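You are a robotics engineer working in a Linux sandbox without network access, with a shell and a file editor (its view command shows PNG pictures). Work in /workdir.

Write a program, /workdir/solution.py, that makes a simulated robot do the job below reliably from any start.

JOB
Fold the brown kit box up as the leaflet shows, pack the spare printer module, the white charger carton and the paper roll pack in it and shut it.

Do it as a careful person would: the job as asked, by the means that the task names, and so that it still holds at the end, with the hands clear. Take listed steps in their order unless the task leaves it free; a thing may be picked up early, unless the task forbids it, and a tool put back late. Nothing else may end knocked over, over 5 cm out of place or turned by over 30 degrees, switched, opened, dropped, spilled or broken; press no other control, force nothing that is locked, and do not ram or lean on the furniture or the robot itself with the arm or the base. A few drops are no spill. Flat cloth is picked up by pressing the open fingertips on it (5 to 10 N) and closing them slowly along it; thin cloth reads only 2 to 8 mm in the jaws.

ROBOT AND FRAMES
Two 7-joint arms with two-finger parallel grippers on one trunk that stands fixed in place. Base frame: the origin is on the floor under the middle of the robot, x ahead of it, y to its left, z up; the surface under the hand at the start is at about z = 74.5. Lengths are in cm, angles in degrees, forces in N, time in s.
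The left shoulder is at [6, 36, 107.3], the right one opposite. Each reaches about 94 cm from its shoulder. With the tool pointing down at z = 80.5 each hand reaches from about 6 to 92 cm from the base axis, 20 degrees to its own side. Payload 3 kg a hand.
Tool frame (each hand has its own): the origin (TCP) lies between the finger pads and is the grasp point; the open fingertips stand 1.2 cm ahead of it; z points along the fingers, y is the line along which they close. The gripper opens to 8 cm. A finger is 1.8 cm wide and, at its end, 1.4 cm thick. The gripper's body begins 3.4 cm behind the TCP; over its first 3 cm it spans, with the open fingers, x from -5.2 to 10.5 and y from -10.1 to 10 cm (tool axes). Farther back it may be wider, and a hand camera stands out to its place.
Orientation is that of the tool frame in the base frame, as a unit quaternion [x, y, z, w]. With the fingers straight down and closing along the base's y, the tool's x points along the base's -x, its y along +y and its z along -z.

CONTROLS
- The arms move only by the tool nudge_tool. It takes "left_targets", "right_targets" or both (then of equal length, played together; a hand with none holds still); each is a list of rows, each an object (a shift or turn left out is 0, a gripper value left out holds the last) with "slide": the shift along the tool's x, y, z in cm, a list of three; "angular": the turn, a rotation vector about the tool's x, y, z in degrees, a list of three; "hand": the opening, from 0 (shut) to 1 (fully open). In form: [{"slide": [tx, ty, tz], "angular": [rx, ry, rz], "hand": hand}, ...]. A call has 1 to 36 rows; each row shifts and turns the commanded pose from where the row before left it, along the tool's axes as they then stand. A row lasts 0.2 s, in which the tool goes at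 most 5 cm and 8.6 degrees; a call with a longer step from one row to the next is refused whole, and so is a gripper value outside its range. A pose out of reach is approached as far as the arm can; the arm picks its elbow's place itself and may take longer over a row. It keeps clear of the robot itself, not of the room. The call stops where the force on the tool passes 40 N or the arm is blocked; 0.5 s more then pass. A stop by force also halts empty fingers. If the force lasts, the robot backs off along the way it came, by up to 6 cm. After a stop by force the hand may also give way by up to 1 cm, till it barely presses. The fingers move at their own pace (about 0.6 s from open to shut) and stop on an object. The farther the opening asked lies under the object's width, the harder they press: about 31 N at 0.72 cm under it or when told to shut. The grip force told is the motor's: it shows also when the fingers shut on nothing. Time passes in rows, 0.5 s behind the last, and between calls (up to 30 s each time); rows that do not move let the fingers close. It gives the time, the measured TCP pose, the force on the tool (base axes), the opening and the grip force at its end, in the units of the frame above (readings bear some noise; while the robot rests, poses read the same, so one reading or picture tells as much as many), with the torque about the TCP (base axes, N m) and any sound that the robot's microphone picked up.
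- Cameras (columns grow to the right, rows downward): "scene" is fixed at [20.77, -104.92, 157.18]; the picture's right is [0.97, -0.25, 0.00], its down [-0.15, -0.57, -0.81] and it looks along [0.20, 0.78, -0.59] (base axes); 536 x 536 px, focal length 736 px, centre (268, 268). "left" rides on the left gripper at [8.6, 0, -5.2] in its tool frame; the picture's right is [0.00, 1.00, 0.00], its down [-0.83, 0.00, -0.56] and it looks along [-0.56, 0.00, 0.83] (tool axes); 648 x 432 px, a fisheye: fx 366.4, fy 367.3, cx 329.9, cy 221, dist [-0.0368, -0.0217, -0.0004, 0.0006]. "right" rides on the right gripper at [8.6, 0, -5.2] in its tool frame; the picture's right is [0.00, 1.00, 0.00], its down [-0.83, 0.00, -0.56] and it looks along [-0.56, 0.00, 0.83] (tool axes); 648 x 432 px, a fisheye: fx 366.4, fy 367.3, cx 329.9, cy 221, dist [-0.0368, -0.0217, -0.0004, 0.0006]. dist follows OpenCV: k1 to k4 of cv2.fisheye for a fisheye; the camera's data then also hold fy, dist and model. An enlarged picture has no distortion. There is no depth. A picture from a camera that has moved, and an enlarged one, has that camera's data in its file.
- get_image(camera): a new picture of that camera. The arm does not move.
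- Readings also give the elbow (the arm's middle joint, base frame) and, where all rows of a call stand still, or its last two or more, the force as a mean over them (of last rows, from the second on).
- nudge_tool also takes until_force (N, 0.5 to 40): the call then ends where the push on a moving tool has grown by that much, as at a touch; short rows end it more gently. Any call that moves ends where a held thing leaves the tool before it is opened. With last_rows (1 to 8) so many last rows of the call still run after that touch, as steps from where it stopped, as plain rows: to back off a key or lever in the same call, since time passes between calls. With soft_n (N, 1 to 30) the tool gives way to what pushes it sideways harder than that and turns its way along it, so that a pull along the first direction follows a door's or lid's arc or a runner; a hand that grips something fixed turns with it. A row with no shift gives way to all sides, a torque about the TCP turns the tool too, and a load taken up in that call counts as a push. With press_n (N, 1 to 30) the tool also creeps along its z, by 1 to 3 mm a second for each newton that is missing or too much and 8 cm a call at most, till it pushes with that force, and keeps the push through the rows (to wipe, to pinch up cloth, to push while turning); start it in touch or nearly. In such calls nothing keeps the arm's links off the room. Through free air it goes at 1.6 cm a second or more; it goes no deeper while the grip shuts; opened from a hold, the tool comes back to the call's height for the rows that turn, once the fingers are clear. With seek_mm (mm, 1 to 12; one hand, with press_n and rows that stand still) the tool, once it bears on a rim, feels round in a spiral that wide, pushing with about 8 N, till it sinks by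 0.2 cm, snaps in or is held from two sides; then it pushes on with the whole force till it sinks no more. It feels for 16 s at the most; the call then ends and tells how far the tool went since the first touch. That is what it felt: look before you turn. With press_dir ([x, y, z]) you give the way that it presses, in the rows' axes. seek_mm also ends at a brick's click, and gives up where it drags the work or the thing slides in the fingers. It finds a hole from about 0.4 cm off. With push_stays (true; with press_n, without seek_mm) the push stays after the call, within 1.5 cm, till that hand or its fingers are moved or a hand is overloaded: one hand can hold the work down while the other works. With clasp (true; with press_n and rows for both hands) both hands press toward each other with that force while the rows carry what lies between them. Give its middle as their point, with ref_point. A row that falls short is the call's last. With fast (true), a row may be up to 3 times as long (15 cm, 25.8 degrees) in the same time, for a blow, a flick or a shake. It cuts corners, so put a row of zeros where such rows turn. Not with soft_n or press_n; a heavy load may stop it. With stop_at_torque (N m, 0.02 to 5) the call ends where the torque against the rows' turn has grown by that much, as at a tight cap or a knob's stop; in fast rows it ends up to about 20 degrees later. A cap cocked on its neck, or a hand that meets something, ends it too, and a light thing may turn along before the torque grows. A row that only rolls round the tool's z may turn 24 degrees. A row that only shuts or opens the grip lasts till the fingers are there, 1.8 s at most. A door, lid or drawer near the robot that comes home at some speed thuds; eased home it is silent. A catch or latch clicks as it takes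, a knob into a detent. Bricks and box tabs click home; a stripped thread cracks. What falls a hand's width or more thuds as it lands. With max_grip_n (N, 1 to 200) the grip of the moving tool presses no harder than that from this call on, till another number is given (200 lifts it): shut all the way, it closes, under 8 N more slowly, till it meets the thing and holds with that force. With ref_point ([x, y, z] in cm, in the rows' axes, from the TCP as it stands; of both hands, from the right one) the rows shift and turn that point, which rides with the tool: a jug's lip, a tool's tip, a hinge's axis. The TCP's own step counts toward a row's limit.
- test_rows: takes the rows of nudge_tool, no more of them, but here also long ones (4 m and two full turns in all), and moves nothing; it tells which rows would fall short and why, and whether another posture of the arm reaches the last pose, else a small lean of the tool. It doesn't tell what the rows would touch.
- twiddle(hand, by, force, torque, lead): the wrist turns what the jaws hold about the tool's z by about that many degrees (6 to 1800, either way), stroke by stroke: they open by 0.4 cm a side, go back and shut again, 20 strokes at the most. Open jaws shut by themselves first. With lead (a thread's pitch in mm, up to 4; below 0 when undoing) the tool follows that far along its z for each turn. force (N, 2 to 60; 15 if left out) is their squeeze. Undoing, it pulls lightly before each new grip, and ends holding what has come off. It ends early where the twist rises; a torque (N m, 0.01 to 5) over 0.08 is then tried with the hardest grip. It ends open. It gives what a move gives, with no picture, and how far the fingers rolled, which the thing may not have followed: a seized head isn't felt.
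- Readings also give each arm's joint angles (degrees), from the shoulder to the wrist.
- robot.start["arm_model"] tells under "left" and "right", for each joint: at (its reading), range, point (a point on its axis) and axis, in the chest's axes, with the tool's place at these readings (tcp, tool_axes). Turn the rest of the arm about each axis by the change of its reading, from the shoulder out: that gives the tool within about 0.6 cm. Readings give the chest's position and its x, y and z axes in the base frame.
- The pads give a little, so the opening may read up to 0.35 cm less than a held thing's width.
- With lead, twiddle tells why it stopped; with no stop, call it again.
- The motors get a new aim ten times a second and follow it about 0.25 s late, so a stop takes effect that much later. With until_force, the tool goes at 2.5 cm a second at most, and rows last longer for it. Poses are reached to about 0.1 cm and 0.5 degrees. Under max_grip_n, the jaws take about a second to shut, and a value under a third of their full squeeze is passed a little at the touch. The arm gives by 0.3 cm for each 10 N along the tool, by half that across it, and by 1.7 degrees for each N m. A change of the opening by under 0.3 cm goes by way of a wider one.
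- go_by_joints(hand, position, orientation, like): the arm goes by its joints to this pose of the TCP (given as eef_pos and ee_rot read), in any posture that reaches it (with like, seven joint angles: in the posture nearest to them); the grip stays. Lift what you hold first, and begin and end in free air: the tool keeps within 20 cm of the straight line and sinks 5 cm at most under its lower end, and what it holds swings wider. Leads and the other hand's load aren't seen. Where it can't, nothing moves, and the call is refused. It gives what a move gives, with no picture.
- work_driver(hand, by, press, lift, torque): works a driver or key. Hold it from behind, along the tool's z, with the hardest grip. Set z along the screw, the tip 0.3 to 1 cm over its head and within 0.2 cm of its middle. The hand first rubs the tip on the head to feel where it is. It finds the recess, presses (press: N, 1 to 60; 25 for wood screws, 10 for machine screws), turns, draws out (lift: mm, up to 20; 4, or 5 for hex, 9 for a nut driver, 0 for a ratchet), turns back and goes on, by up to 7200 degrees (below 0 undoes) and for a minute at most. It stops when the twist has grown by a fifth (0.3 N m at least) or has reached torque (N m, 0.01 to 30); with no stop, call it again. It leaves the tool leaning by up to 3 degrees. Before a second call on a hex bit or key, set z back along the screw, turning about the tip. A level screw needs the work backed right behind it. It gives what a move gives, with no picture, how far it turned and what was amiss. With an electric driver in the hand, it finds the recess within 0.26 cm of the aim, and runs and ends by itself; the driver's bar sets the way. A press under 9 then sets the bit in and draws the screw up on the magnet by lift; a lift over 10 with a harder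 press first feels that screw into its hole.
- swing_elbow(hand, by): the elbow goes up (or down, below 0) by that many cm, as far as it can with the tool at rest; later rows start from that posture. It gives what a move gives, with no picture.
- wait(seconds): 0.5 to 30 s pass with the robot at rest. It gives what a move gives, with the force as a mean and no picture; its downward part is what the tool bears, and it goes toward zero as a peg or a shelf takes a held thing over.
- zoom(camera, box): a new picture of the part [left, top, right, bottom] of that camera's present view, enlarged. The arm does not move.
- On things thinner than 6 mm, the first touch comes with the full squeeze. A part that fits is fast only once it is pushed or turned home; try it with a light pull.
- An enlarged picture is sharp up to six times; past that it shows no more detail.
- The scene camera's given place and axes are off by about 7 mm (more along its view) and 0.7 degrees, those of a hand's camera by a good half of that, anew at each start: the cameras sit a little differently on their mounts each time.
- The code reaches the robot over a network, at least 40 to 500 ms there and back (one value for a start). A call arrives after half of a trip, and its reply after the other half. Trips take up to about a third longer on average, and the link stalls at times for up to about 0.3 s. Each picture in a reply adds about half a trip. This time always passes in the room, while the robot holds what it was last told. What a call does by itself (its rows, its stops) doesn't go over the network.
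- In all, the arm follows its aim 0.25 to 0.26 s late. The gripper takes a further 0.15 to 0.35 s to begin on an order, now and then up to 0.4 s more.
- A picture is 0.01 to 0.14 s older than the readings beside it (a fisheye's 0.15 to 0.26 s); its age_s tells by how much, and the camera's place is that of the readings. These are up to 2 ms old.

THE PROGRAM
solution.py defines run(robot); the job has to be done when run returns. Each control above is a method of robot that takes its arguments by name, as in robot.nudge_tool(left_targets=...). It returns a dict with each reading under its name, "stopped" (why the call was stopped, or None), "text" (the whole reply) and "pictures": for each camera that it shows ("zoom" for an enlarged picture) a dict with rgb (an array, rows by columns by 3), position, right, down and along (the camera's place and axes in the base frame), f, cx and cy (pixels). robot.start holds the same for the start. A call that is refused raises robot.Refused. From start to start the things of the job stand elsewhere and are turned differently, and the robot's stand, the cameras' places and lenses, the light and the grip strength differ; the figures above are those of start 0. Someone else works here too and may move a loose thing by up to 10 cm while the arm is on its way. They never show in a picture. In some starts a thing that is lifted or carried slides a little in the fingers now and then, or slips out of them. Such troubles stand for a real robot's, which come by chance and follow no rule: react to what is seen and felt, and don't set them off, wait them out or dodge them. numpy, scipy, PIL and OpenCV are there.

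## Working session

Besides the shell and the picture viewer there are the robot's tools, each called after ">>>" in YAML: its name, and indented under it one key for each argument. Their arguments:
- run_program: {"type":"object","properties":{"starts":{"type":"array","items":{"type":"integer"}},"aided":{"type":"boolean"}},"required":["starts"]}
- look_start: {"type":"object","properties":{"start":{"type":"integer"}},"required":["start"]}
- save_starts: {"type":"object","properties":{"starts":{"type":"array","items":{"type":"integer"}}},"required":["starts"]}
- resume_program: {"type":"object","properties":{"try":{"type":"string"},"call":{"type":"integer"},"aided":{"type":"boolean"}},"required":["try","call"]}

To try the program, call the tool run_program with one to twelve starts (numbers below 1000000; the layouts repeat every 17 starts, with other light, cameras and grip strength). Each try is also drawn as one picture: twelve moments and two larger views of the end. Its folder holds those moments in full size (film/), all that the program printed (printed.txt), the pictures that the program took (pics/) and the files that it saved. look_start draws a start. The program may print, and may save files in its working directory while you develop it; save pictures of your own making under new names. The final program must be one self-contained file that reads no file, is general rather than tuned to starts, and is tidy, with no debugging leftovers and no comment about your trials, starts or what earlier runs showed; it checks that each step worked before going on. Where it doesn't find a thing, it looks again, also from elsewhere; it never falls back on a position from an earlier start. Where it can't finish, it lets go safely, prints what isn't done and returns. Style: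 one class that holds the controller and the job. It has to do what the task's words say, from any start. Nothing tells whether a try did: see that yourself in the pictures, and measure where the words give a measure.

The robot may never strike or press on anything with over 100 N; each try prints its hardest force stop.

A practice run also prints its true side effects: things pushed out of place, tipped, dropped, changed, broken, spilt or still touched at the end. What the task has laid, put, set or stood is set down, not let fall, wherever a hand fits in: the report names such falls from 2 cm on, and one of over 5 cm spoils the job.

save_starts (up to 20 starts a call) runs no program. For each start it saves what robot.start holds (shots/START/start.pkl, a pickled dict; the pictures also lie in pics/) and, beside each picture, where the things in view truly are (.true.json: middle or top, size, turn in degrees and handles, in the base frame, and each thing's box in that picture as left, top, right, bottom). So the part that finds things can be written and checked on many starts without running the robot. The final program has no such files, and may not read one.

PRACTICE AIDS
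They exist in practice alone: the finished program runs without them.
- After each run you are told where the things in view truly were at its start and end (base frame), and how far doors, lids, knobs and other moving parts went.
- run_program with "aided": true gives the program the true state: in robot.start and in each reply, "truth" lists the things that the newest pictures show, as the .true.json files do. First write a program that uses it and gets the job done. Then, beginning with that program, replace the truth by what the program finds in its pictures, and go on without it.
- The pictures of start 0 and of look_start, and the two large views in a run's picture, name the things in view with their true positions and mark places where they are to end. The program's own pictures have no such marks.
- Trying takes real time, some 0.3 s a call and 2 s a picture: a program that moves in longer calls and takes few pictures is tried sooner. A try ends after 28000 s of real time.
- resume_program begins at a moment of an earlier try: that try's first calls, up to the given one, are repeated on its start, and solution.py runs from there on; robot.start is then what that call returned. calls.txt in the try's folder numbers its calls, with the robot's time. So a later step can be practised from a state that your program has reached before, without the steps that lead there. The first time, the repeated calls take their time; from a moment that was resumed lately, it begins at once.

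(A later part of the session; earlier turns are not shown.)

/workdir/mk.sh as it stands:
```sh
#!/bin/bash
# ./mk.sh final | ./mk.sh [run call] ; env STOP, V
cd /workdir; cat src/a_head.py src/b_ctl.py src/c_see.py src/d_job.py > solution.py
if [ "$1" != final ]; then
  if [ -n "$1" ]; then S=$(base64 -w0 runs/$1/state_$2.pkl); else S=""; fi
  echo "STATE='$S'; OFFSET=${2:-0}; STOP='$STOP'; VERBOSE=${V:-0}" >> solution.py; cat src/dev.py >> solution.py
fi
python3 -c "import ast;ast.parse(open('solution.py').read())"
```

>>> resume_program:
  try: "097_start211"
  call: 372
  aided: true

```text
start 211: the program ran to its end; ended at 853 s after 13 calls; force stops 2, the hardest at 40 N; side effects: none; picture: runs/098_start211/film.png
truly, at the start (base frame, cm): brown kit box middle [55.0, -20.4, 74.6], turned 153.0 degrees; spare printer module middle [61.0, 24.9, 76.1], turned 99.0 degrees; brown kit box inside top [54.9, -20.5, 74.8], turned 153.0 degrees; white charger carton middle [54.7, 6.5, 75.9], turned 115.0 degrees; paper roll pack middle [44.6, 7.9, 76.0], turned 88.0 degrees; brown kit box right side middle [44.1, -14.8, 74.6], turned to 0.0 degrees (shut 90.0, open 0.0); brown kit box right back ear middle [39.3, -24.0, 74.6], turned to 0.0 degrees (shut 90.0, open 0.0); brown kit box back wall middle [50.1, -29.7, 74.6], turned to -0.0 degrees (shut 90.0, open 0.0); brown kit box right front ear middle [48.9, -5.4, 74.6], turned to -0.0 degrees (shut 90.0, open 0.0); brown kit box front wall middle [59.8, -11.1, 74.6], turned to -0.0 degrees (shut 90.0, open 0.0); brown kit box right lid wing middle [35.5, -33.7, 74.6], turned to 0.0 degrees (shut 90.0, open 0.0); brown kit box wall top middle [61.1, -8.5, 74.6], turned to -0.0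 degrees (shut 90.0, open 0.0); brown kit box lid middle [45.6, -38.5, 74.6], turned to -0.0 degrees (shut 90.0, open 0.0); brown kit box left side middle [65.8, -26.0, 74.6], turned to 0.0 degrees (shut 90.0, open 0.0); brown kit box left back ear middle [61.0, -35.2, 74.6], turned to 0.0 degrees (shut 90.0, open 0.0); brown kit box inner wall middle [62.4, -6.0, 74.6], turned to -0.0 degrees (shut 90.0, open 0.0)
truly, at the end (base frame, cm): brown kit box middle [49.8, -1.1, 74.6], turned 177.0 degrees; spare printer module middle [45.7, 0.5, 76.4], turned 177.0 degrees; brown kit box inside top [49.8, -1.3, 74.8], turned 177.0 degrees; white charger carton middle [49.5, -5.5, 76.2], turned 178.0 degrees; paper roll pack middle [54.8, -0.1, 76.3], turned 86.0 degrees; brown kit box wall top middle [50.2, 6.5, 79.8], turned to 83.8 degrees (shut 90.0, open 0.0); brown kit box right front ear middle [43.5, 6.8, 77.2], turned to 89.6 degrees (shut 90.0, open 0.0); brown kit box front wall middle [50.2, 6.8, 77.2], turned to 89.5 degrees (shut 90.0, open 0.0); brown kit box inner wall middle [50.2, 6.1, 77.3], turned to 95.4 degrees (shut 90.0, open 0.0); brown kit box left front ear middle [56.9, 6.1, 77.2], turned to 89.6 degrees (shut 90.0, open 0.0); long card divider middle [54.8, -75.5, 77.0], turned 0.0 degrees; brown kit box lid middle [49.8, -1.8, 79.5], turned to 94.4 degrees (shut 90.0, open 0.0); brown kit box right side middle [40.2, -0.6, 77.2], turned to 90.1 degrees (shut 90.0, open 0.0); brown kit box right lid wing middle [40.7, -1.1, 77.5], turned to 93.1 degrees (shut 90.0, open 0.0); short card divider middle [54.8, -80.0, 77.0], turned 0.0 degrees; divider holder middle [54.8, -80.0, 75.4], turned -90.0 degrees
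truly, parts that move: brown kit box right side turns from 90 (shut) to 0 (open) degrees: 0 at the start, -0.4 to 153.2 on the way, 90.1 at the end; brown kit box right back ear turns from 90 (shut) to 0 (open) degrees: 0 at the start, -53.4 to 155.7 on the way, 89.5 at the end; brown kit box back wall turns from 90 (shut) to 0 (open) degrees: -0 at the start, -10.9 to 90.5 on the way, 87.6 at the end; brown kit box right front ear turns from 90 (shut) to 0 (open) degrees: -0 at the start, -51.8 to 154 on the way, 89.6 at the end; brown kit box front wall turns from 90 (shut) to 0 (open) degrees: -0 at the start, -0 to 90.5 on the way, 89.5 at the end; brown kit box right lid wing turns from 90 (shut) to 0 (open) degrees: 0 at the start, 0 to 164.8 on the way, 93.1 at the end; brown kit box wall top turns from 90 (shut) to 0 (open) degrees: -0 at the start, -0 to 98.3 on the way, 83.8 at the end; brown kit box lid turns from 90 (shut) to 0 (open) degrees: -0 at the start, -0.5 to 94.4 on the way, 94.4 at the end
The box is folded, packed and shut.
```

```bash
cd /workdir && cut -c1-130 runs/098_start211/log.txt | grep -v shoot | head -20; grep -h "passed its" runs/09[0235]*/log.txt | awk '{print $3}' | sed 's/:[0-9]*//g' | sort | uniq -c; grep -h -B3 -A2 "passed its" runs/09[0235]*/log.txt | sed 's/ box\[.*STOP/ STOP/; s/ fw=.*//' | cut -c1-170 | head -80
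```

```text
== shut the lid at 372
#373 826 look:751<look_at_box:762 l[-7.38 30.66 26.05] F[-0.2 -0.2  0. ] o3.98 r[  2.1  -12.93  29.12] F[-0.3 -0.1  0.1] o7.99 box
#374 828 untwist:353<look:752 
   locate True [49.93 -1.19 -3.04] share 1.00 fw=90 bw=88 l=84 f=86 ns=90 nw=92 nbe=87 nfe=88 fs=90 fw=92 fbe=87 ffe=88
#376 832 shut:1533<attempt:1566 r[ -3.71 -47.1   25.81] F[ 0.  -0.4 -0.4] o7.99 box[-0.1  0.1  0.1] 0 bw=88 fw=90 iw=95 lbe=90 lfe
#377 835 shut:1534<attempt:1566 l[ 0.04  4.98 11.82] F[-0.1  1.3 -0.3] o0.0 box[-0.1  0.1  0.1] 0 bw=88 fw=90 iw=95 lbe=90 lfe=90 
#378 836 shut:1534<attempt:1566 l[ 0.01  5.06 11.17] F[-0.1 -0.4 -0.8] o0.0 box[-0.1  0.1  0.1] 0 bw=88 fw=90 iw=95 lbe=90 lfe=90 
#379 840 shut:1535<attempt:1566 l[0.02 5.06 6.29] F[ 0.  -0.7  0.2] o0.0 box[-0.1  0.1  0.1] 0 bw=88 fw=90 iw=95 lbe=90 lfe=90 llw
#380 842 shut:1536<attempt:1566 l[ 0.09  5.02 10.31] F[-1.1 -0.4 -0.1] o0.0 box[-0.1  0.1  0.1] 0 bw=88 fw=90 iw=95 lbe=90 lfe=90 
#381 844 shut:1537<attempt:1566 r[ -3.5  -50.08  25.98] F[ 0.4 -0.3  0.5] o7.99 box[-0.1  0.1  0.1] 0 bw=88 fw=90 iw=95 lbe=90 lfe
#382 848 look:751<look_at_box:762 l[-7.35 30.8  25.85] F[ 0.2 -0.1 -0.1] o0.0 r[-0.2  -7.29 27.22] F[-0.1  0.7 -0.1] o7.99 box[-0.
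#383 848 untwist:353<look:752 
   locate True [49.83 -1.01 -2.81] share 1.00 fw=90 bw=89 l=93 f=86 ns=90 nw=92 nbe=87 nfe=88 fs=90 fw=92 fbe=87 ffe=88
   #384 the lid  [0.03 0.09 0.19] 89 93 86 | bw=88 fw=90 iw=95 lbe=90 lfe=90 llw=93 ls=91 l=94 lf=85 rbe=90 rfe=90 rlw=93 rs=90 wt
#385 852 let_go:403<work:1590 l[-7.4  30.83 26.16] F[-0.1 -0.   0.2] o0.0 r[ -3.52 -47.31  26.08] F[ 0.  -0.7  0. ] o7.99 box[-0. 
      1 fold_front_wall<attempt
      2 line
      1 pick<put_aside
      1 raise_back_wall<fold_back_wall
      3 unpin<fold_side
#317 765 push_lid:1306<fold_back_wall:1330 r[  3.1  -11.76  21.64] F[-0.2 -0.1 -0.6] o5.98 box[-0.5 -0.1  0.2] -2 bw=25
#318 773 raise_back_wall:1320<fold_back_wall:1332 r[  4.79 -11.79  13.16] F[-0.3 -1.   0.3] o6.02 box[-0.5 -0.2  0.2] -2 bw=23
#319 781 raise_back_wall:1320<fold_back_wall:1332 r[ 4.6  -8.36  9.47] F[-3.5 -2.8  1.6] o5.95 box[-0.3 -0.1  0.2] -1 bw=25
#320 783 raise_back_wall:1320<fold_back_wall:1332 r[ 1.98 -7.89  9.55] F[ 1.2 -0.5  1.1] o5.99 STOP stopped in row 7 (right hand): the force on the tool passed its limit 
   TROUBLE "solution.py", line 300, in go | "solution.py", line 257, in move | raise RuntimeError(stopped) | RuntimeError: stopped in row 7 (right hand): the force on the
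#321 786 grip:311<release:1268 l[-4.7   7.69  2.01] F[-0.1  0.1  0.2] o3.2 box[0.  0.1 0.1] -0 bw=23
#322 787 unpin:379<let_go:400 l[-4.78  7.69  2.76] F[-0.2  0.1 -0.8] o3.2 box[0.  0.5 0.1] 1 bw=20
--
#105 225 fold_side:1145<attempt:1541 r[ 7.23 -5.41  3.08] F[-0.8  0.9 13.5] o1.9 box[-0.1 -0.1  0.1] 0 lbe=-42 lfe=-43 ls=150 rbe=-25 rfe=-19 rs=89
#106 227 fold_side:1147<attempt:1541 r[12.33 -5.47  5.74] F[ 0.3  0.1 -0.2] o2.0 box[-0.  -0.1  0.1] 0 lbe=-16 lfe=-21 ls=89 rbe=-25 rfe=-19 rs=89
#107 228 fold_side:1149<attempt:1541 r[ 14.18 -11.12  13.71] F[-0.1 -0.4 -0.1] o2.0 box[-0.  -0.1  0.1] 0 lbe=-16 lfe=-21 ls=89 rbe=-25 rfe=-19 rs=89
#108 229 unpin:379<fold_side:1150 l[-5.75  4.22  1.53] F[-0.2 -0.   1.5] o4.76 STOP stopped in row 2 (left hand): the force on the tool passed its limit at 40 N (the read
#109 235 look:744<look_at_box:755 l[-4.4  46.27 25.75] F[0.5 0.2 0. ] o4.77 r[ 2.09 -6.87 29.17] F[-0.4 -0.2  0. ] o7.99 box[-0.1 -0.1  0.1] 0 lbe=-16 lfe=-21 ls=89 rbe=-
#110 236 untwist:352<look:745 
--
#189 413 fold_front_wall:1217<attempt:1542 l[-3.43 17.76  7.66] F[0.  0.6 0.2] o4.32 box[ 0.  -0.1  0.1] 0
#190 419 fold_front_wall:1218<attempt:1542 l[-3.37  5.91  3.48] F[-0.6 -1.2  3.9] o4.3 box[ 0.  -0.1  0.1] 0
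#191 421 press_down:375<fold_front_wall:1221 r[  3.02 -10.68   1.52] F[ 1.3 -0.   6.4] o8.02 box[ 0.  -0.1  0.1] 0
#192 422 fold_front_wall:1223<attempt:1542 l[-3.37  6.08  3.31] F[0.3 0.6 0.4] o3.23 STOP stopped in row 3 (right hand): the force on the tool passed its limit at 40 N (t
#193 424 press_down:375<shrug_off:276 r[  3.02 -10.71   1.52] F[-0.2 -1.1  3.7] o8.01 box[ 0.1 -0.5  0.1] 1
#194 426 fold_front_wall:1223<attempt:1542 l[-3.32  6.43  2.87] F[ 0.1 -2.7  2.9] o3.37 box[ 0.1 -0.5  0.1] 1
--
#69 175 fold_side:1146<attempt:1542 r[ 7.36 -5.16  2.81] F[-1.7 -2.  15.8] o2.03 box[-0.  -0.2  0.1] -1 lbe=-52 lfe=-53 ls=153 rbe=-25 rfe=-23 rs=90
#70 178 fold_side:1148<attempt:1542 r[12.27 -5.15  5.46] F[-1.  -0.5  0. ] o2.02 box[-0.  -0.2  0.1] -1 lbe=-28 lfe=-28 ls=90 rbe=-25 rfe=-23 rs=90
#71 179 fold_side:1150<attempt:1542 r[ 13.91 -10.68  13.58] F[-0.3  0.4 -1. ] o2.02 box[-0.  -0.2  0.1] -1 lbe=-28 lfe=-28 ls=90 rbe=-25 rfe=-23 rs=90
#72 180 unpin:380<fold_side:1151 l[-5.94  4.26  1.53] F[-0.4 -0.8  0.8] o4.77 STOP stopped in row 2 (left hand): the force on the tool passed its limit at 40 N (the readi
#73 186 look:746<look_at_box:757 l[-3.3  45.77 26.19] F[ 0.4  0.2 -0.2] o4.77 r[ 1.86 -6.28 29.12] F[-0.1 -0.3 -0.2] o7.98 box[-0.  -0.2  0.1] -1 lbe=-28 lfe=-28 ls=90 rb
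#74 188 untwist:353<look:747 
--
#121 262 fold_side:1146<attempt:1542 r[ 7.21 -5.25  2.86] F[-0.2 -0.1 15.4] o2.04 box[-0.2 -0.1  0.1] 0 lbe=-50 lfe=-51 ls=152 rbe=-29 rfe=-22 rs=90
#122 264 fold_side:1148<attempt:1542 r[12.06 -5.33  5.57] F[-0.   0.7  0.2] o2.05 box[-0.2 -0.1  0.1] 0 lbe=-23 lfe=-26 ls=90 rbe=-29 rfe=-22 rs=90
#123 265 fold_side:1150<attempt:1542 r[ 14.02 -10.62  13.52] F[-0.4  0.8 -0.6] o2.05 box[-0.2 -0.1  0.1] 0 lbe=-23 lfe=-26 ls=90 rbe=-29 rfe=-22 rs=90
#124 266 unpin:380<fold_side:1151 l[-5.85  4.35  1.53] F[-1.1 -0.5  0.7] o4.77 STOP stopped in row 2 (left hand): the force on the tool passed its limit at 40 N (the read
#125 272 look:746<look_at_box:757 l[-4.6  45.93 25.94] F[-0.3  0.2 -0.2] o4.77 r[ 2.16 -6.31 29.16] F[-0.1 -0.   0. ] o8.01 box[-0.2 -0.1  0.1] 0 lbe=-23 lfe=-26 ls=90 rb
#126 274 untwist:353<look:747 
--
   lie l pack [26.08  0.39  5.37] tilt 60 h 122 slopes [-0.21  0.84  0.5 ] cost 5.9 | err [  6.9 -16.2   3.9] tilt 0 yaw 91 [74.5, 77.5]
#362 826 look:746<retrieve:1009 l[-7.96 15.14 38.09] F[-0.8  0.3  0.5] o7.99 box[-0.1  0.   0.1] 0
#363 0 shoot:412<look:748 
#364 830 pick:917<put_aside:982 l[25.43  1.18 14.44] F[-0.8 -0.1  1.2] o7.26 STOP stopped in row 15 (left hand): the force on the tool passed its limit at 40 N (the readi
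   TROUBLE "solution.py", line 339, in travel | "solution.py", line 258, in move | raise RuntimeError(stopped) | RuntimeError: stopped in row 15 (left hand): the force on
#365 834 let_go:403<recover:1554 l[-8.14 31.22 26.  ] F[-0.4  0.8  0.3] o7.26 r[ -2.67 -46.69  25.97] F[-0.   0.  -0.2] o7.96 box[-0.1  0.   0.1] 0
#366 838 look:746<look_at_box:757 l[-8.35 31.19 25.92] F[-0.   0.3  0.1] o7.26 r[ 1.88 -6.86 28.93] F[-0.1  1.   0.1] o7.96 box[-0.1  0.   0.1] 0
```

```bash
cd /workdir && ./mk.sh final && awk 'length>120' solution.py; rm -rf src_099; cp -r src src_099
```

```text
(no output)
```

>>> run_program:
  starts: [216,217,218,219,220,221,222,223,224,225,226,227]

```text
start 216: the program ran to its end; ended at 899 s after 384 calls; force stops 0; side effects: none; picture: runs/099_start216/film.png
truly, at the start (base frame, cm): brown kit box middle [44.4, -19.7, 74.6], turned -159.0 degrees; spare printer module middle [49.7, 20.6, 76.1], turned -163.0 degrees; brown kit box inside top [44.5, -19.8, 74.8], turned -159.0 degrees; white charger carton middle [46.7, 6.9, 75.9], turned 42.0 degrees; paper roll pack middle [33.2, 6.4, 76.0], turned -97.0 degrees; brown kit box left lid wing middle [62.4, -34.9, 74.6], turned to 0.0 degrees (shut 90.0, open 0.0); brown kit box left back ear middle [59.6, -24.9, 74.6], turned to 0.0 degrees (shut 90.0, open 0.0); brown kit box lid middle [51.9, -38.7, 74.6], turned to 0.0 degrees (shut 90.0, open 0.0); brown kit box back wall middle [48.2, -29.4, 74.6], turned to -0.0 degrees (shut 90.0, open 0.0); leaflet middle [76.0, -12.2, 87.8], turned -71.0 degrees; brown kit box left side middle [55.8, -15.2, 74.6], turned to 0.0 degrees (shut 90.0, open 0.0); brown kit box lid flap middle [55.3, -47.5, 74.6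], turned to 0.0 degrees (shut 90.0, open 0.0); brown kit box right lid wing middle [41.6, -43.1, 74.6], turned to 0.0 degrees (shut 90.0, open 0.0); marker pen middle [81.8, 17.0, 75.4], turned 160.0 degrees; brown kit box right back ear middle [36.9, -33.8, 74.6], turned to 0.0 degrees (shut 90.0, open 0.0); brown kit box left front ear middle [52.0, -5.4, 74.6], turned to -0.0 degrees (shut 90.0, open 0.0)
truly, at the end (base frame, cm): brown kit box middle [47.5, -1.7, 74.6], turned 177.0 degrees; spare printer module middle [43.4, -0.1, 76.4], turned 177.0 degrees; brown kit box wall top middle [47.9, 5.9, 79.7], turned to 91.7 degrees (shut 90.0, open 0.0); brown kit box right front ear middle [41.2, 6.3, 77.2], turned to 89.6 degrees (shut 90.0, open 0.0); brown kit box front wall middle [48.0, 6.3, 77.2], turned to 89.4 degrees (shut 90.0, open 0.0); brown kit box inner wall middle [47.9, 5.6, 77.2], turned to 87.5 degrees (shut 90.0, open 0.0); brown kit box lid flap middle [47.9, 5.1, 77.0], turned to 84.8 degrees (shut 90.0, open 0.0); long card divider middle [44.8, -75.5, 77.0], turned 0.0 degrees; brown kit box lid middle [47.5, -2.4, 79.4], turned to 94.9 degrees (shut 90.0, open 0.0); brown kit box right side middle [37.9, -1.1, 77.2], turned to 90.2 degrees (shut 90.0, open 0.0); brown kit box right lid wing middle [38.4, -1.6, 77.4], turned to 91.2 degrees (shut 90.0, open 0.0); short card divider middle [44.8, -80.0, 77.0], turned 0.0 degrees; divider holder middle [44.8, -80.0, 75.4], turned -90.0 degrees; brown kit box left side middle [57.2, -2.2, 77.2], turned to 90.2 degrees (shut 90.0, open 0.0); short card divider middle [44.8, -84.5, 77.0], turned 0.0 degrees
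truly, parts that move: brown kit box left lid wing turns from 90 (shut) to 0 (open) degrees: 0 at the start, 0 to 163.5 on the way, 91.5 at the end; brown kit box left back ear turns from 90 (shut) to 0 (open) degrees: 0 at the start, -51 to 158.1 on the way, 89.5 at the end; brown kit box lid turns from 90 (shut) to 0 (open) degrees: 0 at the start, -0.6 to 94.9 on the way, 94.9 at the end; brown kit box back wall turns from 90 (shut) to 0 (open) degrees: -0 at the start, -7.5 to 90.6 on the way, 87.7 at the end; brown kit box left side turns from 90 (shut) to 0 (open) degrees: 0 at the start, 0 to 152.7 on the way, 90.2 at the end; brown kit box lid flap turns from 90 (shut) to 0 (open) degrees: 0 at the start, 0 to 112.1 on the way, 84.8 at the end; brown kit box right lid wing turns from 90 (shut) to 0 (open) degrees: 0 at the start, 0 to 163.3 on the way, 91.2 at the end; brown kit box right back ear turns from 90 (shut) to 0 (open) degrees: 0 at the start, -51.3 to 160.5 on the way, 89.5 at the end
The box is folded, packed and shut.

start 217: the program ran to its end; ended at 913 s after 366 calls; force stops 0; side effects: none; picture: runs/099_start217/film.png
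truly, at the start (base frame, cm): brown kit box middle [44.2, -18.6, 74.6], turned 171.0 degrees; spare printer module middle [66.5, -0.6, 76.1], turned 25.0 degrees; brown kit box inside top [44.1, -18.7, 74.8], turned 171.0 degrees; white charger carton middle [46.8, 7.3, 75.9], turned 166.0 degrees; paper roll pack middle [42.3, 20.1, 76.0], turned -91.0 degrees; leaflet middle [72.5, -34.2, 87.8], turned -108.0 degrees; marker pen middle [81.8, 12.0, 75.4], turned 160.0 degrees; brown kit box left back ear middle [54.6, -30.8, 74.6], turned to 0.0 degrees (shut 90.0, open 0.0); brown kit box left side middle [56.2, -20.5, 74.6], turned to 0.0 degrees (shut 90.0, open 0.0); brown kit box left lid wing middle [51.9, -40.8, 74.6], turned to 0.0 degrees (shut 90.0, open 0.0); brown kit box back wall middle [42.5, -28.9, 74.6], turned to -0.0 degrees (shut 90.0, open 0.0); brown kit box left front ear middle [57.9, -10.1, 74.6], turned to -0.0 degrees (shut 90.0, open 0.0); brown kit box inner wall middle [46.7, -2.6, 74.6], turned to -0.0 degrees (shut 90.0, open 0.0); brown kit box lid middle [41.0, -38.7, 74.6], turned to 0.0 degrees (shut 90.0, open 0.0); brown kit box wall top middle [46.3, -5.4, 74.6], turned to -0.0 degrees (shut 90.0, open 0.0); brown kit box front wall middle [45.8, -8.2, 74.6], turned to -0.0 degrees (shut 90.0, open 0.0)
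truly, at the end (base frame, cm): brown kit box middle [50.1, -1.7, 74.6], turned 177.0 degrees; spare printer module middle [45.3, -0.4, 76.4], turned -4.0 degrees; brown kit box wall top middle [50.5, 5.9, 79.8], turned to 86.4 degrees (shut 90.0, open 0.0); brown kit box right front ear middle [43.7, 6.3, 77.2], turned to 89.6 degrees (shut 90.0, open 0.0); brown kit box front wall middle [50.5, 6.3, 77.2], turned to 89.5 degrees (shut 90.0, open 0.0); brown kit box inner wall middle [50.4, 5.5, 77.3], turned to 92.8 degrees (shut 90.0, open 0.0); brown kit box lid flap middle [50.4, 5.1, 77.1], turned to 85.4 degrees (shut 90.0, open 0.0); leaflet middle [72.5, -34.2, 87.8], turned -108.0 degrees; brown kit box right side middle [40.4, -1.1, 77.2], turned to 89.6 degrees (shut 90.0, open 0.0); brown kit box lid middle [50.0, -2.4, 79.5], turned to 94.4 degrees (shut 90.0, open 0.0); brown kit box right lid wing middle [40.9, -1.6, 77.5], turned to 93.2 degrees (shut 90.0, open 0.0); long card divider middle [44.8, -80.5, 77.0], turned 0.0 degrees; brown kit box left side middle [59.7, -2.2, 77.2], turned to 90.0 degrees (shut 90.0, open 0.0); short card divider middle [44.8, -85.0, 77.0], turned 0.0 degrees
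truly, parts that move: brown kit box left back ear turns from 90 (shut) to 0 (open) degrees: 0 at the start, -51.7 to 153.5 on the way, 89.5 at the end; brown kit box left side turns from 90 (shut) to 0 (open) degrees: 0 at the start, 0 to 153 on the way, 90 at the end; brown kit box left lid wing turns from 90 (shut) to 0 (open) degrees: 0 at the start, 0 to 165.2 on the way, 93.2 at the end; brown kit box back wall turns from 90 (shut) to 0 (open) degrees: -0 at the start, -9.2 to 90.5 on the way, 87.8 at the end; brown kit box left front ear turns from 90 (shut) to 0 (open) degrees: -0 at the start, -52.9 to 154.1 on the way, 89.6 at the end; brown kit box inner wall turns from 90 (shut) to 0 (open) degrees: -0 at the start, -0 to 107.8 on the way, 92.8 at the end; brown kit box lid turns from 90 (shut) to 0 (open) degrees: 0 at the start, -0.6 to 94.4 on the way, 94.4 at the end; brown kit box wall top turns from 90 (shut) to 0 (open) degrees: -0 at the start, -0 to 98.1 on the way, 86.4 at the end
The box is folded, packed and shut.

start 218: the program ran to its end; ended at 881 s after 349 calls; force stops 0; side effects: none; picture: runs/099_start218/film.png
truly, at the start (base frame, cm): brown kit box middle [47.6, 1.4, 74.6], turned -171.0 degrees; spare printer module middle [67.2, 23.3, 76.1], turned 40.0 degrees; brown kit box inside top [47.6, 1.2, 74.8], turned -171.0 degrees; white charger carton middle [38.1, 27.8, 75.9], turned 126.0 degrees; paper roll pack middle [56.1, 33.1, 76.0], turned 138.0 degrees; brown kit box back wall middle [49.2, -9.0, 74.6], turned to -0.0 degrees (shut 90.0, open 0.0); brown kit box left side middle [59.7, 3.3, 74.6], turned to 0.0 degrees (shut 90.0, open 0.0); brown kit box inner wall middle [45.1,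 17.4, 74.6], turned to -0.0 degrees (shut 90.0, open 0.0); brown kit box right side middle [35.5, -0.5, 74.6], turned to 0.0 degrees (shut 90.0, open 0.0); brown kit box front wall middle [46.0, 11.8, 74.6], turned to -0.0 degrees (shut 90.0, open 0.0); brown kit box left back ear middle [61.2, -7.0, 74.6], turned to 0.0 degrees (shut 90.0, open 0.0); brown kit box right back ear middle [37.1, -10.8, 74.6], turned to 0.0 degrees (shut 90.0, open 0.0); brown kit box wall top middle [45.5, 14.6, 74.6], turned to -0.0 degrees (shut 90.0, open 0.0); brown kit box left front ear middle [58.0, 13.7, 74.6], turned to -0.0 degrees (shut 90.0, open 0.0); brown kit box lid middle [50.7, -18.8, 74.6], turned to 0.0 degrees (shut 90.0, open 0.0); brown kit box right front ear middle [33.9, 9.9, 74.6], turned to -0.0 degrees (shut 90.0, open 0.0)
truly, at the end (base frame, cm): brown kit box middle [50.2, -1.5, 74.6], turned 177.0 degrees; spare printer module middle [46.1, 0.0, 76.4], turned -4.0 degrees; long card divider middle [49.8, -65.5, 77.0], turned 0.0 degrees; brown kit box wall top middle [50.6, 6.1, 79.8], turned to 90.3 degrees (shut 90.0, open 0.0); short card divider middle [49.8, -70.0, 77.0], turned 0.0 degrees; brown kit box front wall middle [50.6, 6.4, 77.2], turned to 89.4 degrees (shut 90.0, open 0.0); brown kit box inner wall middle [50.5, 5.7, 77.2], turned to 88.9 degrees (shut 90.0, open 0.0); divider holder middle [49.8, -70.0, 75.4], turned -90.0 degrees; brown kit box lid flap middle [50.5, 5.2, 77.0], turned to 85.0 degrees (shut 90.0, open 0.0); short card divider middle [49.8, -74.5, 77.0], turned 0.0 degrees; brown kit box right side middle [40.5, -1.0, 77.2], turned to 90.1 degrees (shut 90.0, open 0.0); brown kit box lid middle [50.1, -2.2, 79.4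], turned to 94.7 degrees (shut 90.0, open 0.0); brown kit box right lid wing middle [41.0, -1.5, 77.5], turned to 92.2 degrees (shut 90.0, open 0.0); brown kit box left side middle [59.8, -2.0, 77.2], turned to 89.9 degrees (shut 90.0, open 0.0)
truly, parts that move: brown kit box back wall turns from 90 (shut) to 0 (open) degrees: -0 at the start, -7.8 to 90.6 on the way, 87.7 at the end; brown kit box left side turns from 90 (shut) to 0 (open) degrees: 0 at the start, 0 to 152.2 on the way, 89.9 at the end; brown kit box inner wall turns from 90 (shut) to 0 (open) degrees: -0 at the start, -0 to 110.4 on the way, 88.9 at the end; brown kit box right side turns from 90 (shut) to 0 (open) degrees: 0 at the start, 0 to 152.3 on the way, 90.1 at the end; brown kit box front wall turns from 90 (shut) to 0 (open) degrees: -0 at the start, -0 to 90.5 on the way, 89.4 at the end; brown kit box left back ear turns from 90 (shut) to 0 (open) degrees: 0 at the start, -49.4 to 158.7 on the way, 89.5 at the end; brown kit box right back ear turns from 90 (shut) to 0 (open) degrees: 0 at the start, -50.3 to 160.4 on the way, 89.5 at the end; brown kit box wall top turns from 90 (shut) to 0 (open) degrees: -0 at the start, -0 to 98.2 on the way, 90.3 at the end
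pack the printer module: the printer module is no longer where it was seen
The box is folded, packed and shut.

start 219: the program ran to its end; ended at 891 s after 390 calls; force stops 0; side effects: none; picture: runs/099_start219/film.png
truly, at the start (base frame, cm): brown kit box middle [48.7, -27.6, 74.6], turned -161.0 degrees; spare printer module middle [49.4, 13.0, 76.1], turned -84.0 degrees; brown kit box inside top [48.8, -27.7, 74.8], turned -161.0 degrees; white charger carton middle [36.3, 11.8, 75.9], turned 168.0 degrees; paper roll pack middle [39.9, -1.5, 76.0], turned 148.0 degrees; brown kit box right side middle [37.2, -31.5, 74.6], turned to 0.0 degrees (shut 90.0, open 0.0); brown kit box back wall middle [52.1, -37.5, 74.6], turned to -0.0 degrees (shut 90.0, open 0.0); brown kit box front wall middle [45.3, -17.7, 74.6], turned to -0.0 degrees (shut 90.0, open 0.0); brown kit box right back ear middle [40.5, -41.4, 74.6], turned to 0.0 degrees (shut 90.0, open 0.0); brown kit box right front ear middle [33.8, -21.6, 74.6], turned to -0.0 degrees (shut 90.0, open 0.0); brown kit box inner wall middle [43.5, -12.2, 74.6], turned to -0.0 degrees (shut 90.0, open 0.0); brown kit box wall top middle [44.4, -14.9, 74.6], turned to -0.0 degrees (shut 90.0, open 0.0); brown kit box left side middle [60.3, -23.6, 74.6], turned to 0.0 degrees (shut 90.0, open 0.0); brown kit box left front ear middle [56.9, -13.7, 74.6], turned to -0.0 degrees (shut 90.0, open 0.0); brown kit box left back ear middle [63.6, -33.5, 74.6], turned to 0.0 degrees (shut 90.0, open 0.0); brown kit box lid middle [55.3, -46.9, 74.6], turned to 0.0 degrees (shut 90.0, open 0.0)
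truly, at the end (base frame, cm): brown kit box middle [50.1, -1.4, 74.6], turned 176.0 degrees; spare printer module middle [46.1, 0.1, 76.4], turned -4.0 degrees; brown kit box wall top middle [50.6, 6.2, 79.8], turned to 86.9 degrees (shut 90.0, open 0.0); brown kit box front wall middle [50.6, 6.5, 77.2], turned to 89.5 degrees (shut 90.0, open 0.0); brown kit box inner wall middle [50.6, 5.8, 77.3], turned to 92.3 degrees (shut 90.0, open 0.0); brown kit box lid flap middle [50.6, 5.3, 77.1], turned to 85.1 degrees (shut 90.0, open 0.0); brown kit box right side middle [40.5, -0.8, 77.2], turned to 90.9 degrees (shut 90.0, open 0.0); brown kit box lid middle [50.1, -2.1, 79.5], turned to 94.6 degrees (shut 90.0, open 0.0); brown kit box right lid wing middle [41.0, -1.3, 77.5], turned to 92.7 degrees (shut 90.0, open 0.0); brown kit box left side middle [59.7, -2.1, 77.2], turned to 90.4 degrees (shut 90.0, open 0.0); long card divider middle [44.8, -85.5, 77.0], turned 0.0 degrees
truly, parts that move: brown kit box right side turns from 90 (shut) to 0 (open) degrees: 0 at the start, 0 to 154.3 on the way, 90.9 at the end; brown kit box back wall turns from 90 (shut) to 0 (open) degrees: -0 at the start, -8.1 to 90.6 on the way, 87.7 at the end; brown kit box front wall turns from 90 (shut) to 0 (open) degrees: -0 at the start, -0 to 90.5 on the way, 89.5 at the end; brown kit box right back ear turns from 90 (shut) to 0 (open) degrees: 0 at the start, -57.1 to 164.8 on the way, 89.5 at the end; brown kit box right front ear turns from 90 (shut) to 0 (open) degrees: -0 at the start, -53.2 to 156.1 on the way, 89.6 at the end; brown kit box inner wall turns from 90 (shut) to 0 (open) degrees: -0 at the start, -0 to 109 on the way, 92.3 at the end; brown kit box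 wall top turns from 90 (shut) to 0 (open) degrees: -0 at the start, -0.1 to 98.5 on the way, 86.9 at the end; brown kit box left side turns from 90 (shut) to 0 (open) degrees: 0 at the start, 0 to 153.4 on the way, 90.4 at the end
The box is folded, packed and shut.

start 220: the program ran to its end; ended at 1038 s after 400 calls; force stops 0; side effects: none; picture: runs/099_start220/film.png
truly, at the start (base frame, cm): brown kit box middle [39.3, -15.5, 74.6], turned 174.0 degrees; spare printer module middle [59.7, 8.9, 76.1], turned 13.0 degrees; brown kit box inside top [39.3, -15.7, 74.8], turned 174.0 degrees; white charger carton middle [48.9, 16.4, 75.9], turned -13.0 degrees; paper roll pack middle [35.0, 12.3, 76.0], turned 149.0 degrees; leaflet middle [78.5, -20.7, 87.8], turned -86.0 degrees; brown kit box left side middle [51.5, -16.8, 74.6], turned to 0.0 degrees (shut 90.0, open 0.0); brown kit box left back ear middle [50.3, -27.2, 74.6], turned to 0.0 degrees (shut 90.0, open 0.0); brown kit box inner wall middle [41.1, 0.6, 74.6], turned to -0.0 degrees (shut 90.0, open 0.0); brown kit box left front ear middle [52.6, -6.4, 74.6], turned to -0.0 degrees (shut 90.0, open 0.0); marker pen middle [81.8, 17.0, 75.4], turned 160.0 degrees; brown kit box wall top middle [40.8, -2.2, 74.6], turned to -0.0 degrees (shut 90.0, open 0.0); brown kit box left lid wing middle [48.2, -37.3, 74.6], turned to 0.0 degrees (shut 90.0, open 0.0); brown kit box front wall middle [40.5, -5.1, 74.6], turned to -0.0 degrees (shut 90.0, open 0.0); brown kit box back wall middle [38.2, -25.9, 74.6], turned to -0.0 degrees (shut 90.0, open 0.0); brown kit box lid middle [37.1, -35.8, 74.6], turned to 0.0 degrees (shut 90.0, open 0.0)
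truly, at the end (base frame, cm): brown kit box middle [50.2, -1.5, 74.6], turned 176.0 degrees; spare printer module middle [46.1, -0.1, 76.4], turned -4.0 degrees; brown kit box wall top middle [50.7, 6.1, 79.8], turned to 89.8 degrees (shut 90.0, open 0.0); brown kit box front wall middle [50.7, 6.4, 77.2], turned to 89.4 degrees (shut 90.0, open 0.0); brown kit box inner wall middle [50.7, 5.7, 77.2], turned to 89.4 degrees (shut 90.0, open 0.0); brown kit box lid flap middle [50.7, 5.2, 77.0], turned to 84.9 degrees (shut 90.0, open 0.0); long card divider middle [44.8, -75.5, 77.0], turned 0.0 degrees; brown kit box right side middle [40.6, -0.9, 77.2], turned to 91.0 degrees (shut 90.0, open 0.0); brown kit box lid middle [50.2, -2.2, 79.4], turned to 94.8 degrees (shut 90.0, open 0.0); brown kit box right lid wing middle [41.1, -1.4, 77.5], turned to 92.3 degrees (shut 90.0, open 0.0); short card divider middle [44.8, -80.0, 77.0], turned 0.0 degrees; divider holder middle [44.8, -80.0, 75.4], turned -90.0 degrees; brown kit box left side middle [59.8, -2.1, 77.2], turned to 90.6 degrees (shut 90.0, open 0.0); short card divider middle [44.8, -84.5, 77.0], turned 0.0 degrees
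truly, parts that move: brown kit box left side turns from 90 (shut) to 0 (open) degrees: 0 at the start, 0 to 153 on the way, 90.6 at the end; brown kit box left back ear turns from 90 (shut) to 0 (open) degrees: 0 at the start, -52.8 to 157.4 on the way, 89.5 at the end; brown kit box inner wall turns from 90 (shut) to 0 (open) degrees: -0 at the start, -0 to 110.3 on the way, 89.4 at the end; brown kit box left front ear turns from 90 (shut) to 0 (open) degrees: -0 at the start, -52.9 to 154.5 on the way, 89.6 at the end; brown kit box wall top turns from 90 (shut) to 0 (open) degrees: -0 at the start, -0.1 to 98.6 on the way, 89.8 at the end; brown kit box left lid wing turns from 90 (shut) to 0 (open) degrees: 0 at the start, 0 to 162.3 on the way, 92.2 at the end; brown kit box front wall turns from 90 (shut) to 0 (open) degrees: -0 at the start, -0 to 90.5 on the way, 89.4 at the end; brown kit box back wall turns from 90 (shut) to 0 (open) degrees: -0 at the start, -7.3 to 90.7 on the way, 87.7 at the end
clear the work area: the printer module is no longer where it was seen
pack the charger carton: stopped in row 1 (left hand): the held thing left the tool; the commanded pose is now the measured one
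The box is folded, packed and shut.

start 221: the program ran to its end; ended at 989 s after 431 calls; force stops 0; side effects: none; picture: runs/099_start221/film.png
truly, at the start (base frame, cm): brown kit box middle [42.0, -9.6, 74.6], turned 175.0 degrees; spare printer module middle [67.0, 12.7, 76.1], turned 109.0 degrees; brown kit box inside top [42.0, -9.8, 74.8], turned 175.0 degrees; white charger carton middle [32.3, 21.2, 75.9], turned -143.0 degrees; paper roll pack middle [46.4, 25.9, 76.0], turned 125.0 degrees; brown kit box left back ear middle [53.3, -21.1, 74.6], turned to 0.0 degrees (shut 90.0, open 0.0); leaflet middle [75.0, -16.0, 87.8], turned -83.0 degrees; brown kit box left side middle [54.2, -10.7, 74.6], turned to 0.0 degrees (shut 90.0, open 0.0); brown kit box back wall middle [41.1, -20.1, 74.6], turned to -0.0 degrees (shut 90.0, open 0.0); brown kit box left lid wing middle [51.4, -31.3, 74.6], turned to 0.0 degrees (shut 90.0, open 0.0); brown kit box lid middle [40.3, -30.0, 74.6], turned to 0.0 degrees (shut 90.0, open 0.0); brown kit box left front ear middle [55.1, -0.2, 74.6], turned to -0.0 degrees (shut 90.0, open 0.0); marker pen middle [81.8, 22.0, 75.4], turned 160.0 degrees; brown kit box front wall middle [43.0, 0.8, 74.6], turned to -0.0 degrees (shut 90.0, open 0.0); brown kit box wall top middle [43.2, 3.7, 74.6], turned to -0.0 degrees (shut 90.0, open 0.0); brown kit box right back ear middle [29.0, -18.9, 74.6], turned to 0.0 degrees (shut 90.0, open 0.0)
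truly, at the end (base frame, cm): brown kit box middle [50.2, -1.7, 74.6], turned 176.0 degrees; spare printer module middle [45.4, -0.5, 76.4], turned 176.0 degrees; brown kit box wall top middle [50.7, 5.9, 79.8], turned to 86.2 degrees (shut 90.0, open 0.0); long card divider middle [44.8, -70.5, 77.0], turned 0.0 degrees; brown kit box front wall middle [50.7, 6.2, 77.2], turned to 89.5 degrees (shut 90.0, open 0.0); brown kit box inner wall middle [50.7, 5.5, 77.3], turned to 93.0 degrees (shut 90.0, open 0.0); brown kit box lid flap middle [50.6, 5.0, 77.1], turned to 85.3 degrees (shut 90.0, open 0.0); short card divider middle [44.8, -75.0, 77.0], turned 0.0 degrees; divider holder middle [44.8, -75.0, 75.4], turned -90.0 degrees; brown kit box right side middle [40.6, -1.1, 77.2], turned to 90.3 degrees (shut 90.0, open 0.0); brown kit box lid middle [50.2, -2.4, 79.5], turned to 94.4 degrees (shut 90.0, open 0.0); brown kit box right lid wing middle [41.1, -1.6, 77.5], turned to 92.8 degrees (shut 90.0, open 0.0); short card divider middle [44.8, -79.5, 77.0], turned 0.0 degrees; brown kit box left side middle [59.8, -2.4, 77.2], turned to 89.7 degrees (shut 90.0, open 0.0)
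truly, parts that move: brown kit box left back ear turns from 90 (shut) to 0 (open) degrees: 0 at the start, -44.7 to 158.3 on the way, 89.6 at the end; brown kit box left side turns from 90 (shut) to 0 (open) degrees: 0 at the start, 0 to 151.3 on the way, 89.7 at the end; brown kit box back wall turns from 90 (shut) to 0 (open) degrees: -0 at the start, -8.4 to 90.7 on the way, 87.7 at the end; brown kit box left lid wing turns from 90 (shut) to 0 (open) degrees: 0 at the start, 0 to 164.5 on the way, 92.9 at the end; brown kit box lid turns from 90 (shut) to 0 (open) degrees: 0 at the start, -0.6 to 94.4 on the way, 94.4 at the end; brown kit box left front ear turns from 90 (shut) to 0 (open) degrees: -0 at the start, -46.5 to 152.7 on the way, 89.6 at the end; brown kit box front wall turns from 90 (shut) to 0 (open) degrees: -0 at the start, -0 to 90.5 on the way, 89.5 at the end; brown kit box wall top turns from 90 (shut) to 0 (open) degrees: -0 at the start, -0 to 98 on the way, 86.2 at the end
clear the work area: stopped in row 1 (left hand): the held thing left the tool; the commanded pose is now the measured one
clear the work area: stopped in row 3 (left hand): the held thing left the tool; the commanded pose is now the measured one
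pack the paper roll pack: stopped in row 9 (left hand): the held thing left the tool; the commanded pose is now the measured one
The box is folded, packed and shut.

start 222: the program ran to its end; ended at 959 s after 382 calls; force stops 0; side effects: none; picture: runs/099_start222/film.png
truly, at the start (base frame, cm): brown kit box middle [51.8, -21.7, 74.6], turned 170.0 degrees; spare printer module middle [50.4, 9.1, 76.1], turned 137.0 degrees; brown kit box inside top [51.7, -21.9, 74.8], turned 170.0 degrees; white charger carton middle [37.9, 16.3, 75.9], turned -82.0 degrees; paper roll pack middle [33.8, 4.7, 76.0], turned -156.0 degrees; brown kit box right back ear middle [37.9, -29.8, 74.6], turned to 0.0 degrees (shut 90.0, open 0.0); brown kit box right side middle [39.7, -19.5, 74.6], turned to 0.0 degrees (shut 90.0, open 0.0); brown kit box back wall middle [49.9, -32.0, 74.6], turned to -0.0 degrees (shut 90.0, open 0.0); brown kit box right lid wing middle [37.0, -40.1, 74.6], turned to 0.0 degrees (shut 90.0, open 0.0); brown kit box lid middle [48.1, -41.8, 74.6], turned to 0.0 degrees (shut 90.0, open 0.0); brown kit box right front ear middle [41.7, -9.2, 74.6], turned to -0.0 degrees (shut 90.0, open 0.0); brown kit box front wall middle [53.7, -11.4, 74.6], turned to -0.0 degrees (shut 90.0, open 0.0); brown kit box left back ear middle [61.9, -34.2, 74.6], turned to 0.0 degrees (shut 90.0, open 0.0); brown kit box left side middle [63.8, -23.9, 74.6], turned to 0.0 degrees (shut 90.0, open 0.0); brown kit box wall top middle [54.2, -8.6, 74.6], turned to -0.0 degrees (shut 90.0, open 0.0); brown kit box inner wall middle [54.7, -5.8, 74.6], turned to -0.0 degrees (shut 90.0, open 0.0)
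truly, at the end (base frame, cm): brown kit box middle [50.0, -1.2, 74.6], turned 177.0 degrees; spare printer module middle [45.6, 0.4, 76.4], turned 177.0 degrees; brown kit box wall top middle [50.4, 6.3, 79.8], turned to 82.9 degrees (shut 90.0, open 0.0); brown kit box right front ear middle [43.7, 6.7, 77.2], turned to 89.6 degrees (shut 90.0, open 0.0); brown kit box front wall middle [50.4, 6.7, 77.2], turned to 89.5 degrees (shut 90.0, open 0.0); brown kit box inner wall middle [50.4, 6.0, 77.3], turned to 96.2 degrees (shut 90.0, open 0.0); brown kit box lid flap middle [50.4, 5.5, 77.0], turned to 86.2 degrees (shut 90.0, open 0.0); brown kit box lid middle [49.9, -1.9, 79.4], turned to 93.7 degrees (shut 90.0, open 0.0); brown kit box right side middle [40.3, -0.7, 77.2], turned to 89.7 degrees (shut 90.0, open 0.0); brown kit box right lid wing middle [40.9, -1.1, 77.5], turned to 93.8 degrees (shut 90.0, open 0.0); long card divider middle [49.8, -80.5, 77.0], turned 0.0 degrees; brown kit box left side middle [59.6, -1.8, 77.2], turned to 89.6 degrees (shut 90.0, open 0.0); short card divider middle [49.8, -85.0, 77.0], turned 0.0 degrees; brown kit box right back ear middle [42.7, -8.4, 77.2], turned to 89.5 degrees (shut 90.0, open 0.0)
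truly, parts that move: brown kit box right back ear turns from 90 (shut) to 0 (open) degrees: 0 at the start, -49 to 150.4 on the way, 89.5 at the end; brown kit box right side turns from 90 (shut) to 0 (open) degrees: 0 at the start, 0 to 151.9 on the way, 89.7 at the end; brown kit box back wall turns from 90 (shut) to 0 (open) degrees: -0 at the start, -9 to 90.5 on the way, 88.6 at the end; brown kit box right lid wing turns from 90 (shut) to 0 (open) degrees: 0 at the start, 0 to 165.3 on the way, 93.8 at the end; brown kit box lid turns from 90 (shut) to 0 (open) degrees: 0 at the start, -0.5 to 93.7 on the way, 93.7 at the end; brown kit box right front ear turns from 90 (shut) to 0 (open) degrees: -0 at the start, -48.4 to 154.1 on the way, 89.6 at the end; brown kit box front wall turns from 90 (shut) to 0 (open) degrees: -0 at the start, -0 to 90.5 on the way, 89.5 at the end; brown kit box left back ear turns from 90 (shut) to 0 (open) degrees: 0 at the start, -31.4 to 155.9 on the way, 89.5 at the end
The box is folded, packed and shut.

start 223: the program ran to its end; ended at 907 s after 400 calls; force stops 0; side effects: none; picture: runs/099_start223/film.png
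truly, at the start (base frame, cm): brown kit box middle [48.6, -14.1, 74.6], turned 167.0 degrees; spare printer module middle [54.5, 13.3, 76.1], turned 167.0 degrees; brown kit box inside top [48.6, -14.3, 74.8], turned 167.0 degrees; white charger carton middle [31.6, 4.3, 75.9], turned 112.0 degrees; paper roll pack middle [42.6, 13.5, 76.0], turned -54.0 degrees; leaflet middle [73.0, -26.8, 87.8], turned -95.0 degrees; brown kit box left lid wing middle [54.9, -36.8, 74.6], turned to 0.0 degrees (shut 90.0, open 0.0); brown kit box left back ear middle [58.2, -27.0, 74.6], turned to 0.0 degrees (shut 90.0, open 0.0); brown kit box lid middle [44.1, -34.1, 74.6], turned to 0.0 degrees (shut 90.0, open 0.0); brown kit box back wall middle [46.3, -24.3, 74.6], turned to -0.0 degrees (shut 90.0, open 0.0); brown kit box inner wall middle [52.2, 1.7, 74.6], turned to -0.0 degrees (shut 90.0, open 0.0); brown kit box left side middle [60.5, -16.8, 74.6], turned to 0.0 degrees (shut 90.0, open 0.0); brown kit box wall top middle [51.5, -1.1, 74.6], turned to -0.0 degrees (shut 90.0, open 0.0); brown kit box lid flap middle [42.0, -43.3, 74.6], turned to 0.0 degrees (shut 90.0, open 0.0); brown kit box front wall middle [50.9, -3.9, 74.6], turned to -0.0 degrees (shut 90.0, open 0.0); brown kit box right front ear middle [39.0, -1.2, 74.6], turned to -0.0 degrees (shut 90.0, open 0.0)
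truly, at the end (base frame, cm): brown kit box middle [49.8, -1.8, 74.6], turned 177.0 degrees; spare printer module middle [45.3, -0.3, 76.4], turned 176.0 degrees; brown kit box wall top middle [50.2, 5.8, 79.8], turned to 82.7 degrees (shut 90.0, open 0.0); brown kit box right front ear middle [43.5, 6.2, 77.2], turned to 89.6 degrees (shut 90.0, open 0.0); brown kit box front wall middle [50.2, 6.1, 77.2], turned to 89.5 degrees (shut 90.0, open 0.0); brown kit box inner wall middle [50.2, 5.4, 77.3], turned to 96.5 degrees (shut 90.0, open 0.0); brown kit box lid flap middle [50.2, 5.0, 77.1], turned to 85.4 degrees (shut 90.0, open 0.0); brown kit box lid middle [49.8, -2.5, 79.5], turned to 94.4 degrees (shut 90.0, open 0.0); brown kit box right side middle [40.2, -1.2, 77.2], turned to 90.0 degrees (shut 90.0, open 0.0); brown kit box right lid wing middle [40.6, -1.7, 77.5], turned to 91.6 degrees (shut 90.0, open 0.0); leaflet middle [73.0, -26.8, 87.8], turned -95.0 degrees; long card divider middle [44.8, -80.5, 77.0], turned 0.0 degrees; brown kit box left side middle [59.4, -2.3, 77.2], turned to 90.3 degrees (shut 90.0, open 0.0); short card divider middle [44.8, -85.0, 77.0], turned 0.0 degrees
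truly, parts that move: brown kit box left lid wing turns from 90 (shut) to 0 (open) degrees: 0 at the start, 0 to 164.8 on the way, 92.1 at the end; brown kit box left back ear turns from 90 (shut) to 0 (open) degrees: 0 at the start, -50.9 to 157.8 on the way, 89.5 at the end; brown kit box lid turns from 90 (shut) to 0 (open) degrees: 0 at the start, -0.6 to 94.4 on the way, 94.4 at the end; brown kit box back wall turns from 90 (shut) to 0 (open) degrees: -0 at the start, -7.3 to 90.5 on the way, 87.6 at the end; brown kit box inner wall turns from 90 (shut) to 0 (open) degrees: -0 at the start, -0 to 110.4 on the way, 96.5 at the end; brown kit box left side turns from 90 (shut) to 0 (open) degrees: 0 at the start, 0 to 152.9 on the way, 90.3 at the end; brown kit box wall top turns from 90 (shut) to 0 (open) degrees: -0 at the start, -0 to 98.4 on the way, 82.7 at the end; brown kit box lid flap turns from 90 (shut) to 0 (open) degrees: 0 at the start, 0 to 112.9 on the way, 85.4 at the end
clear the work area: the charger carton is no longer where it was seen
The box is folded, packed and shut.

start 224: the program ran to its end; ended at 819 s after 342 calls; force stops 1, the hardest at 40 N; side effects: none; picture: runs/099_start224/film.png
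truly, at the start (base frame, cm): brown kit box middle [60.0, -9.9, 74.6], turned 175.0 degrees; spare printer module middle [67.6, 24.9, 76.1], turned 148.0 degrees; brown kit box inside top [60.0, -10.0, 74.8], turned 175.0 degrees; white charger carton middle [50.9, 13.4, 75.9], turned -171.0 degrees; paper roll pack middle [42.6, 27.2, 76.0], turned 110.0 degrees; brown kit box right side middle [47.8, -8.8, 74.6], turned to 0.0 degrees (shut 90.0, open 0.0); brown kit box right back ear middle [47.0, -19.2, 74.6], turned to 0.0 degrees (shut 90.0, open 0.0); brown kit box back wall middle [59.1, -20.3, 74.6], turned to -0.0 degrees (shut 90.0, open 0.0); brown kit box right front ear middle [48.7, 1.6, 74.6], turned to -0.0 degrees (shut 90.0, open 0.0); brown kit box front wall middle [60.9, 0.6, 74.6], turned to -0.0 degrees (shut 90.0, open 0.0); brown kit box wall top middle [61.1, 3.5, 74.6], turned to -0.0 degrees (shut 90.0, open 0.0); brown kit box right lid wing middle [47.2, -29.6, 74.6], turned to 0.0 degrees (shut 90.0, open 0.0); brown kit box lid middle [58.3, -30.2, 74.6], turned to 0.0 degrees (shut 90.0, open 0.0); brown kit box inner wall middle [61.3, 6.3, 74.6], turned to -0.0 degrees (shut 90.0, open 0.0); brown kit box left side middle [72.2, -10.9, 74.6], turned to 0.0 degrees (shut 90.0, open 0.0); brown kit box left back ear middle [71.3, -21.3, 74.6], turned to 0.0 degrees (shut 90.0, open 0.0)
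truly, at the end (base frame, cm): brown kit box middle [50.0, -1.9, 74.6], turned 177.0 degrees; spare printer module middle [45.7, -0.4, 76.4], turned 176.0 degrees; brown kit box wall top middle [50.4, 5.7, 79.8], turned to 83.3 degrees (shut 90.0, open 0.0); brown kit box front wall middle [50.5, 6.0, 77.2], turned to 89.5 degrees (shut 90.0, open 0.0); long card divider middle [54.8, -70.5, 77.0], turned 0.0 degrees; brown kit box inner wall middle [50.4, 5.3, 77.3], turned to 95.8 degrees (shut 90.0, open 0.0); brown kit box lid flap middle [50.4, 4.8, 77.1], turned to 85.4 degrees (shut 90.0, open 0.0); short card divider middle [54.8, -75.0, 77.0], turned 0.0 degrees; divider holder middle [54.8, -75.0, 75.4], turned -90.0 degrees; brown kit box right side middle [40.4, -1.3, 77.2], turned to 90.4 degrees (shut 90.0, open 0.0); brown kit box lid middle [50.0, -2.6, 79.5], turned to 94.4 degrees (shut 90.0, open 0.0); brown kit box right lid wing middle [40.9, -1.8, 77.5], turned to 92.3 degrees (shut 90.0, open 0.0); short card divider middle [54.8, -79.5, 77.0], turned 0.0 degrees; brown kit box left side middle [59.6, -2.5, 77.2], turned to 90.1 degrees (shut 90.0, open 0.0)
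truly, parts that move: brown kit box right side turns from 90 (shut) to 0 (open) degrees: 0 at the start, -0.2 to 152.6 on the way, 90.4 at the end; brown kit box right back ear turns from 90 (shut) to 0 (open) degrees: 0 at the start, -51.4 to 157.7 on the way, 89.5 at the end; brown kit box back wall turns from 90 (shut) to 0 (open) degrees: -0 at the start, -7.1 to 90.6 on the way, 87.6 at the end; brown kit box right front ear turns from 90 (shut) to 0 (open) degrees: -0 at the start, -50.3 to 155 on the way, 89.6 at the end; brown kit box front wall turns from 90 (shut) to 0 (open) degrees: -0 at the start, -0 to 90.5 on the way, 89.5 at the end; brown kit box wall top turns from 90 (shut) to 0 (open) degrees: -0 at the start, -0 to 98.2 on the way, 83.3 at the end; brown kit box right lid wing turns from 90 (shut) to 0 (open) degrees: 0 at the start, 0 to 164.8 on the way, 92.3 at the end; brown kit box lid turns from 90 (shut) to 0 (open) degrees: 0 at the start, -0.6 to 94.4 on the way, 94.4 at the end
clear the work area: the charger carton is no longer where it was seen
The box is folded, packed and shut.

start 225: the program ran to its end; ended at 758 s after 327 calls; force stops 0; side effects: none; picture: runs/099_start225/film.png
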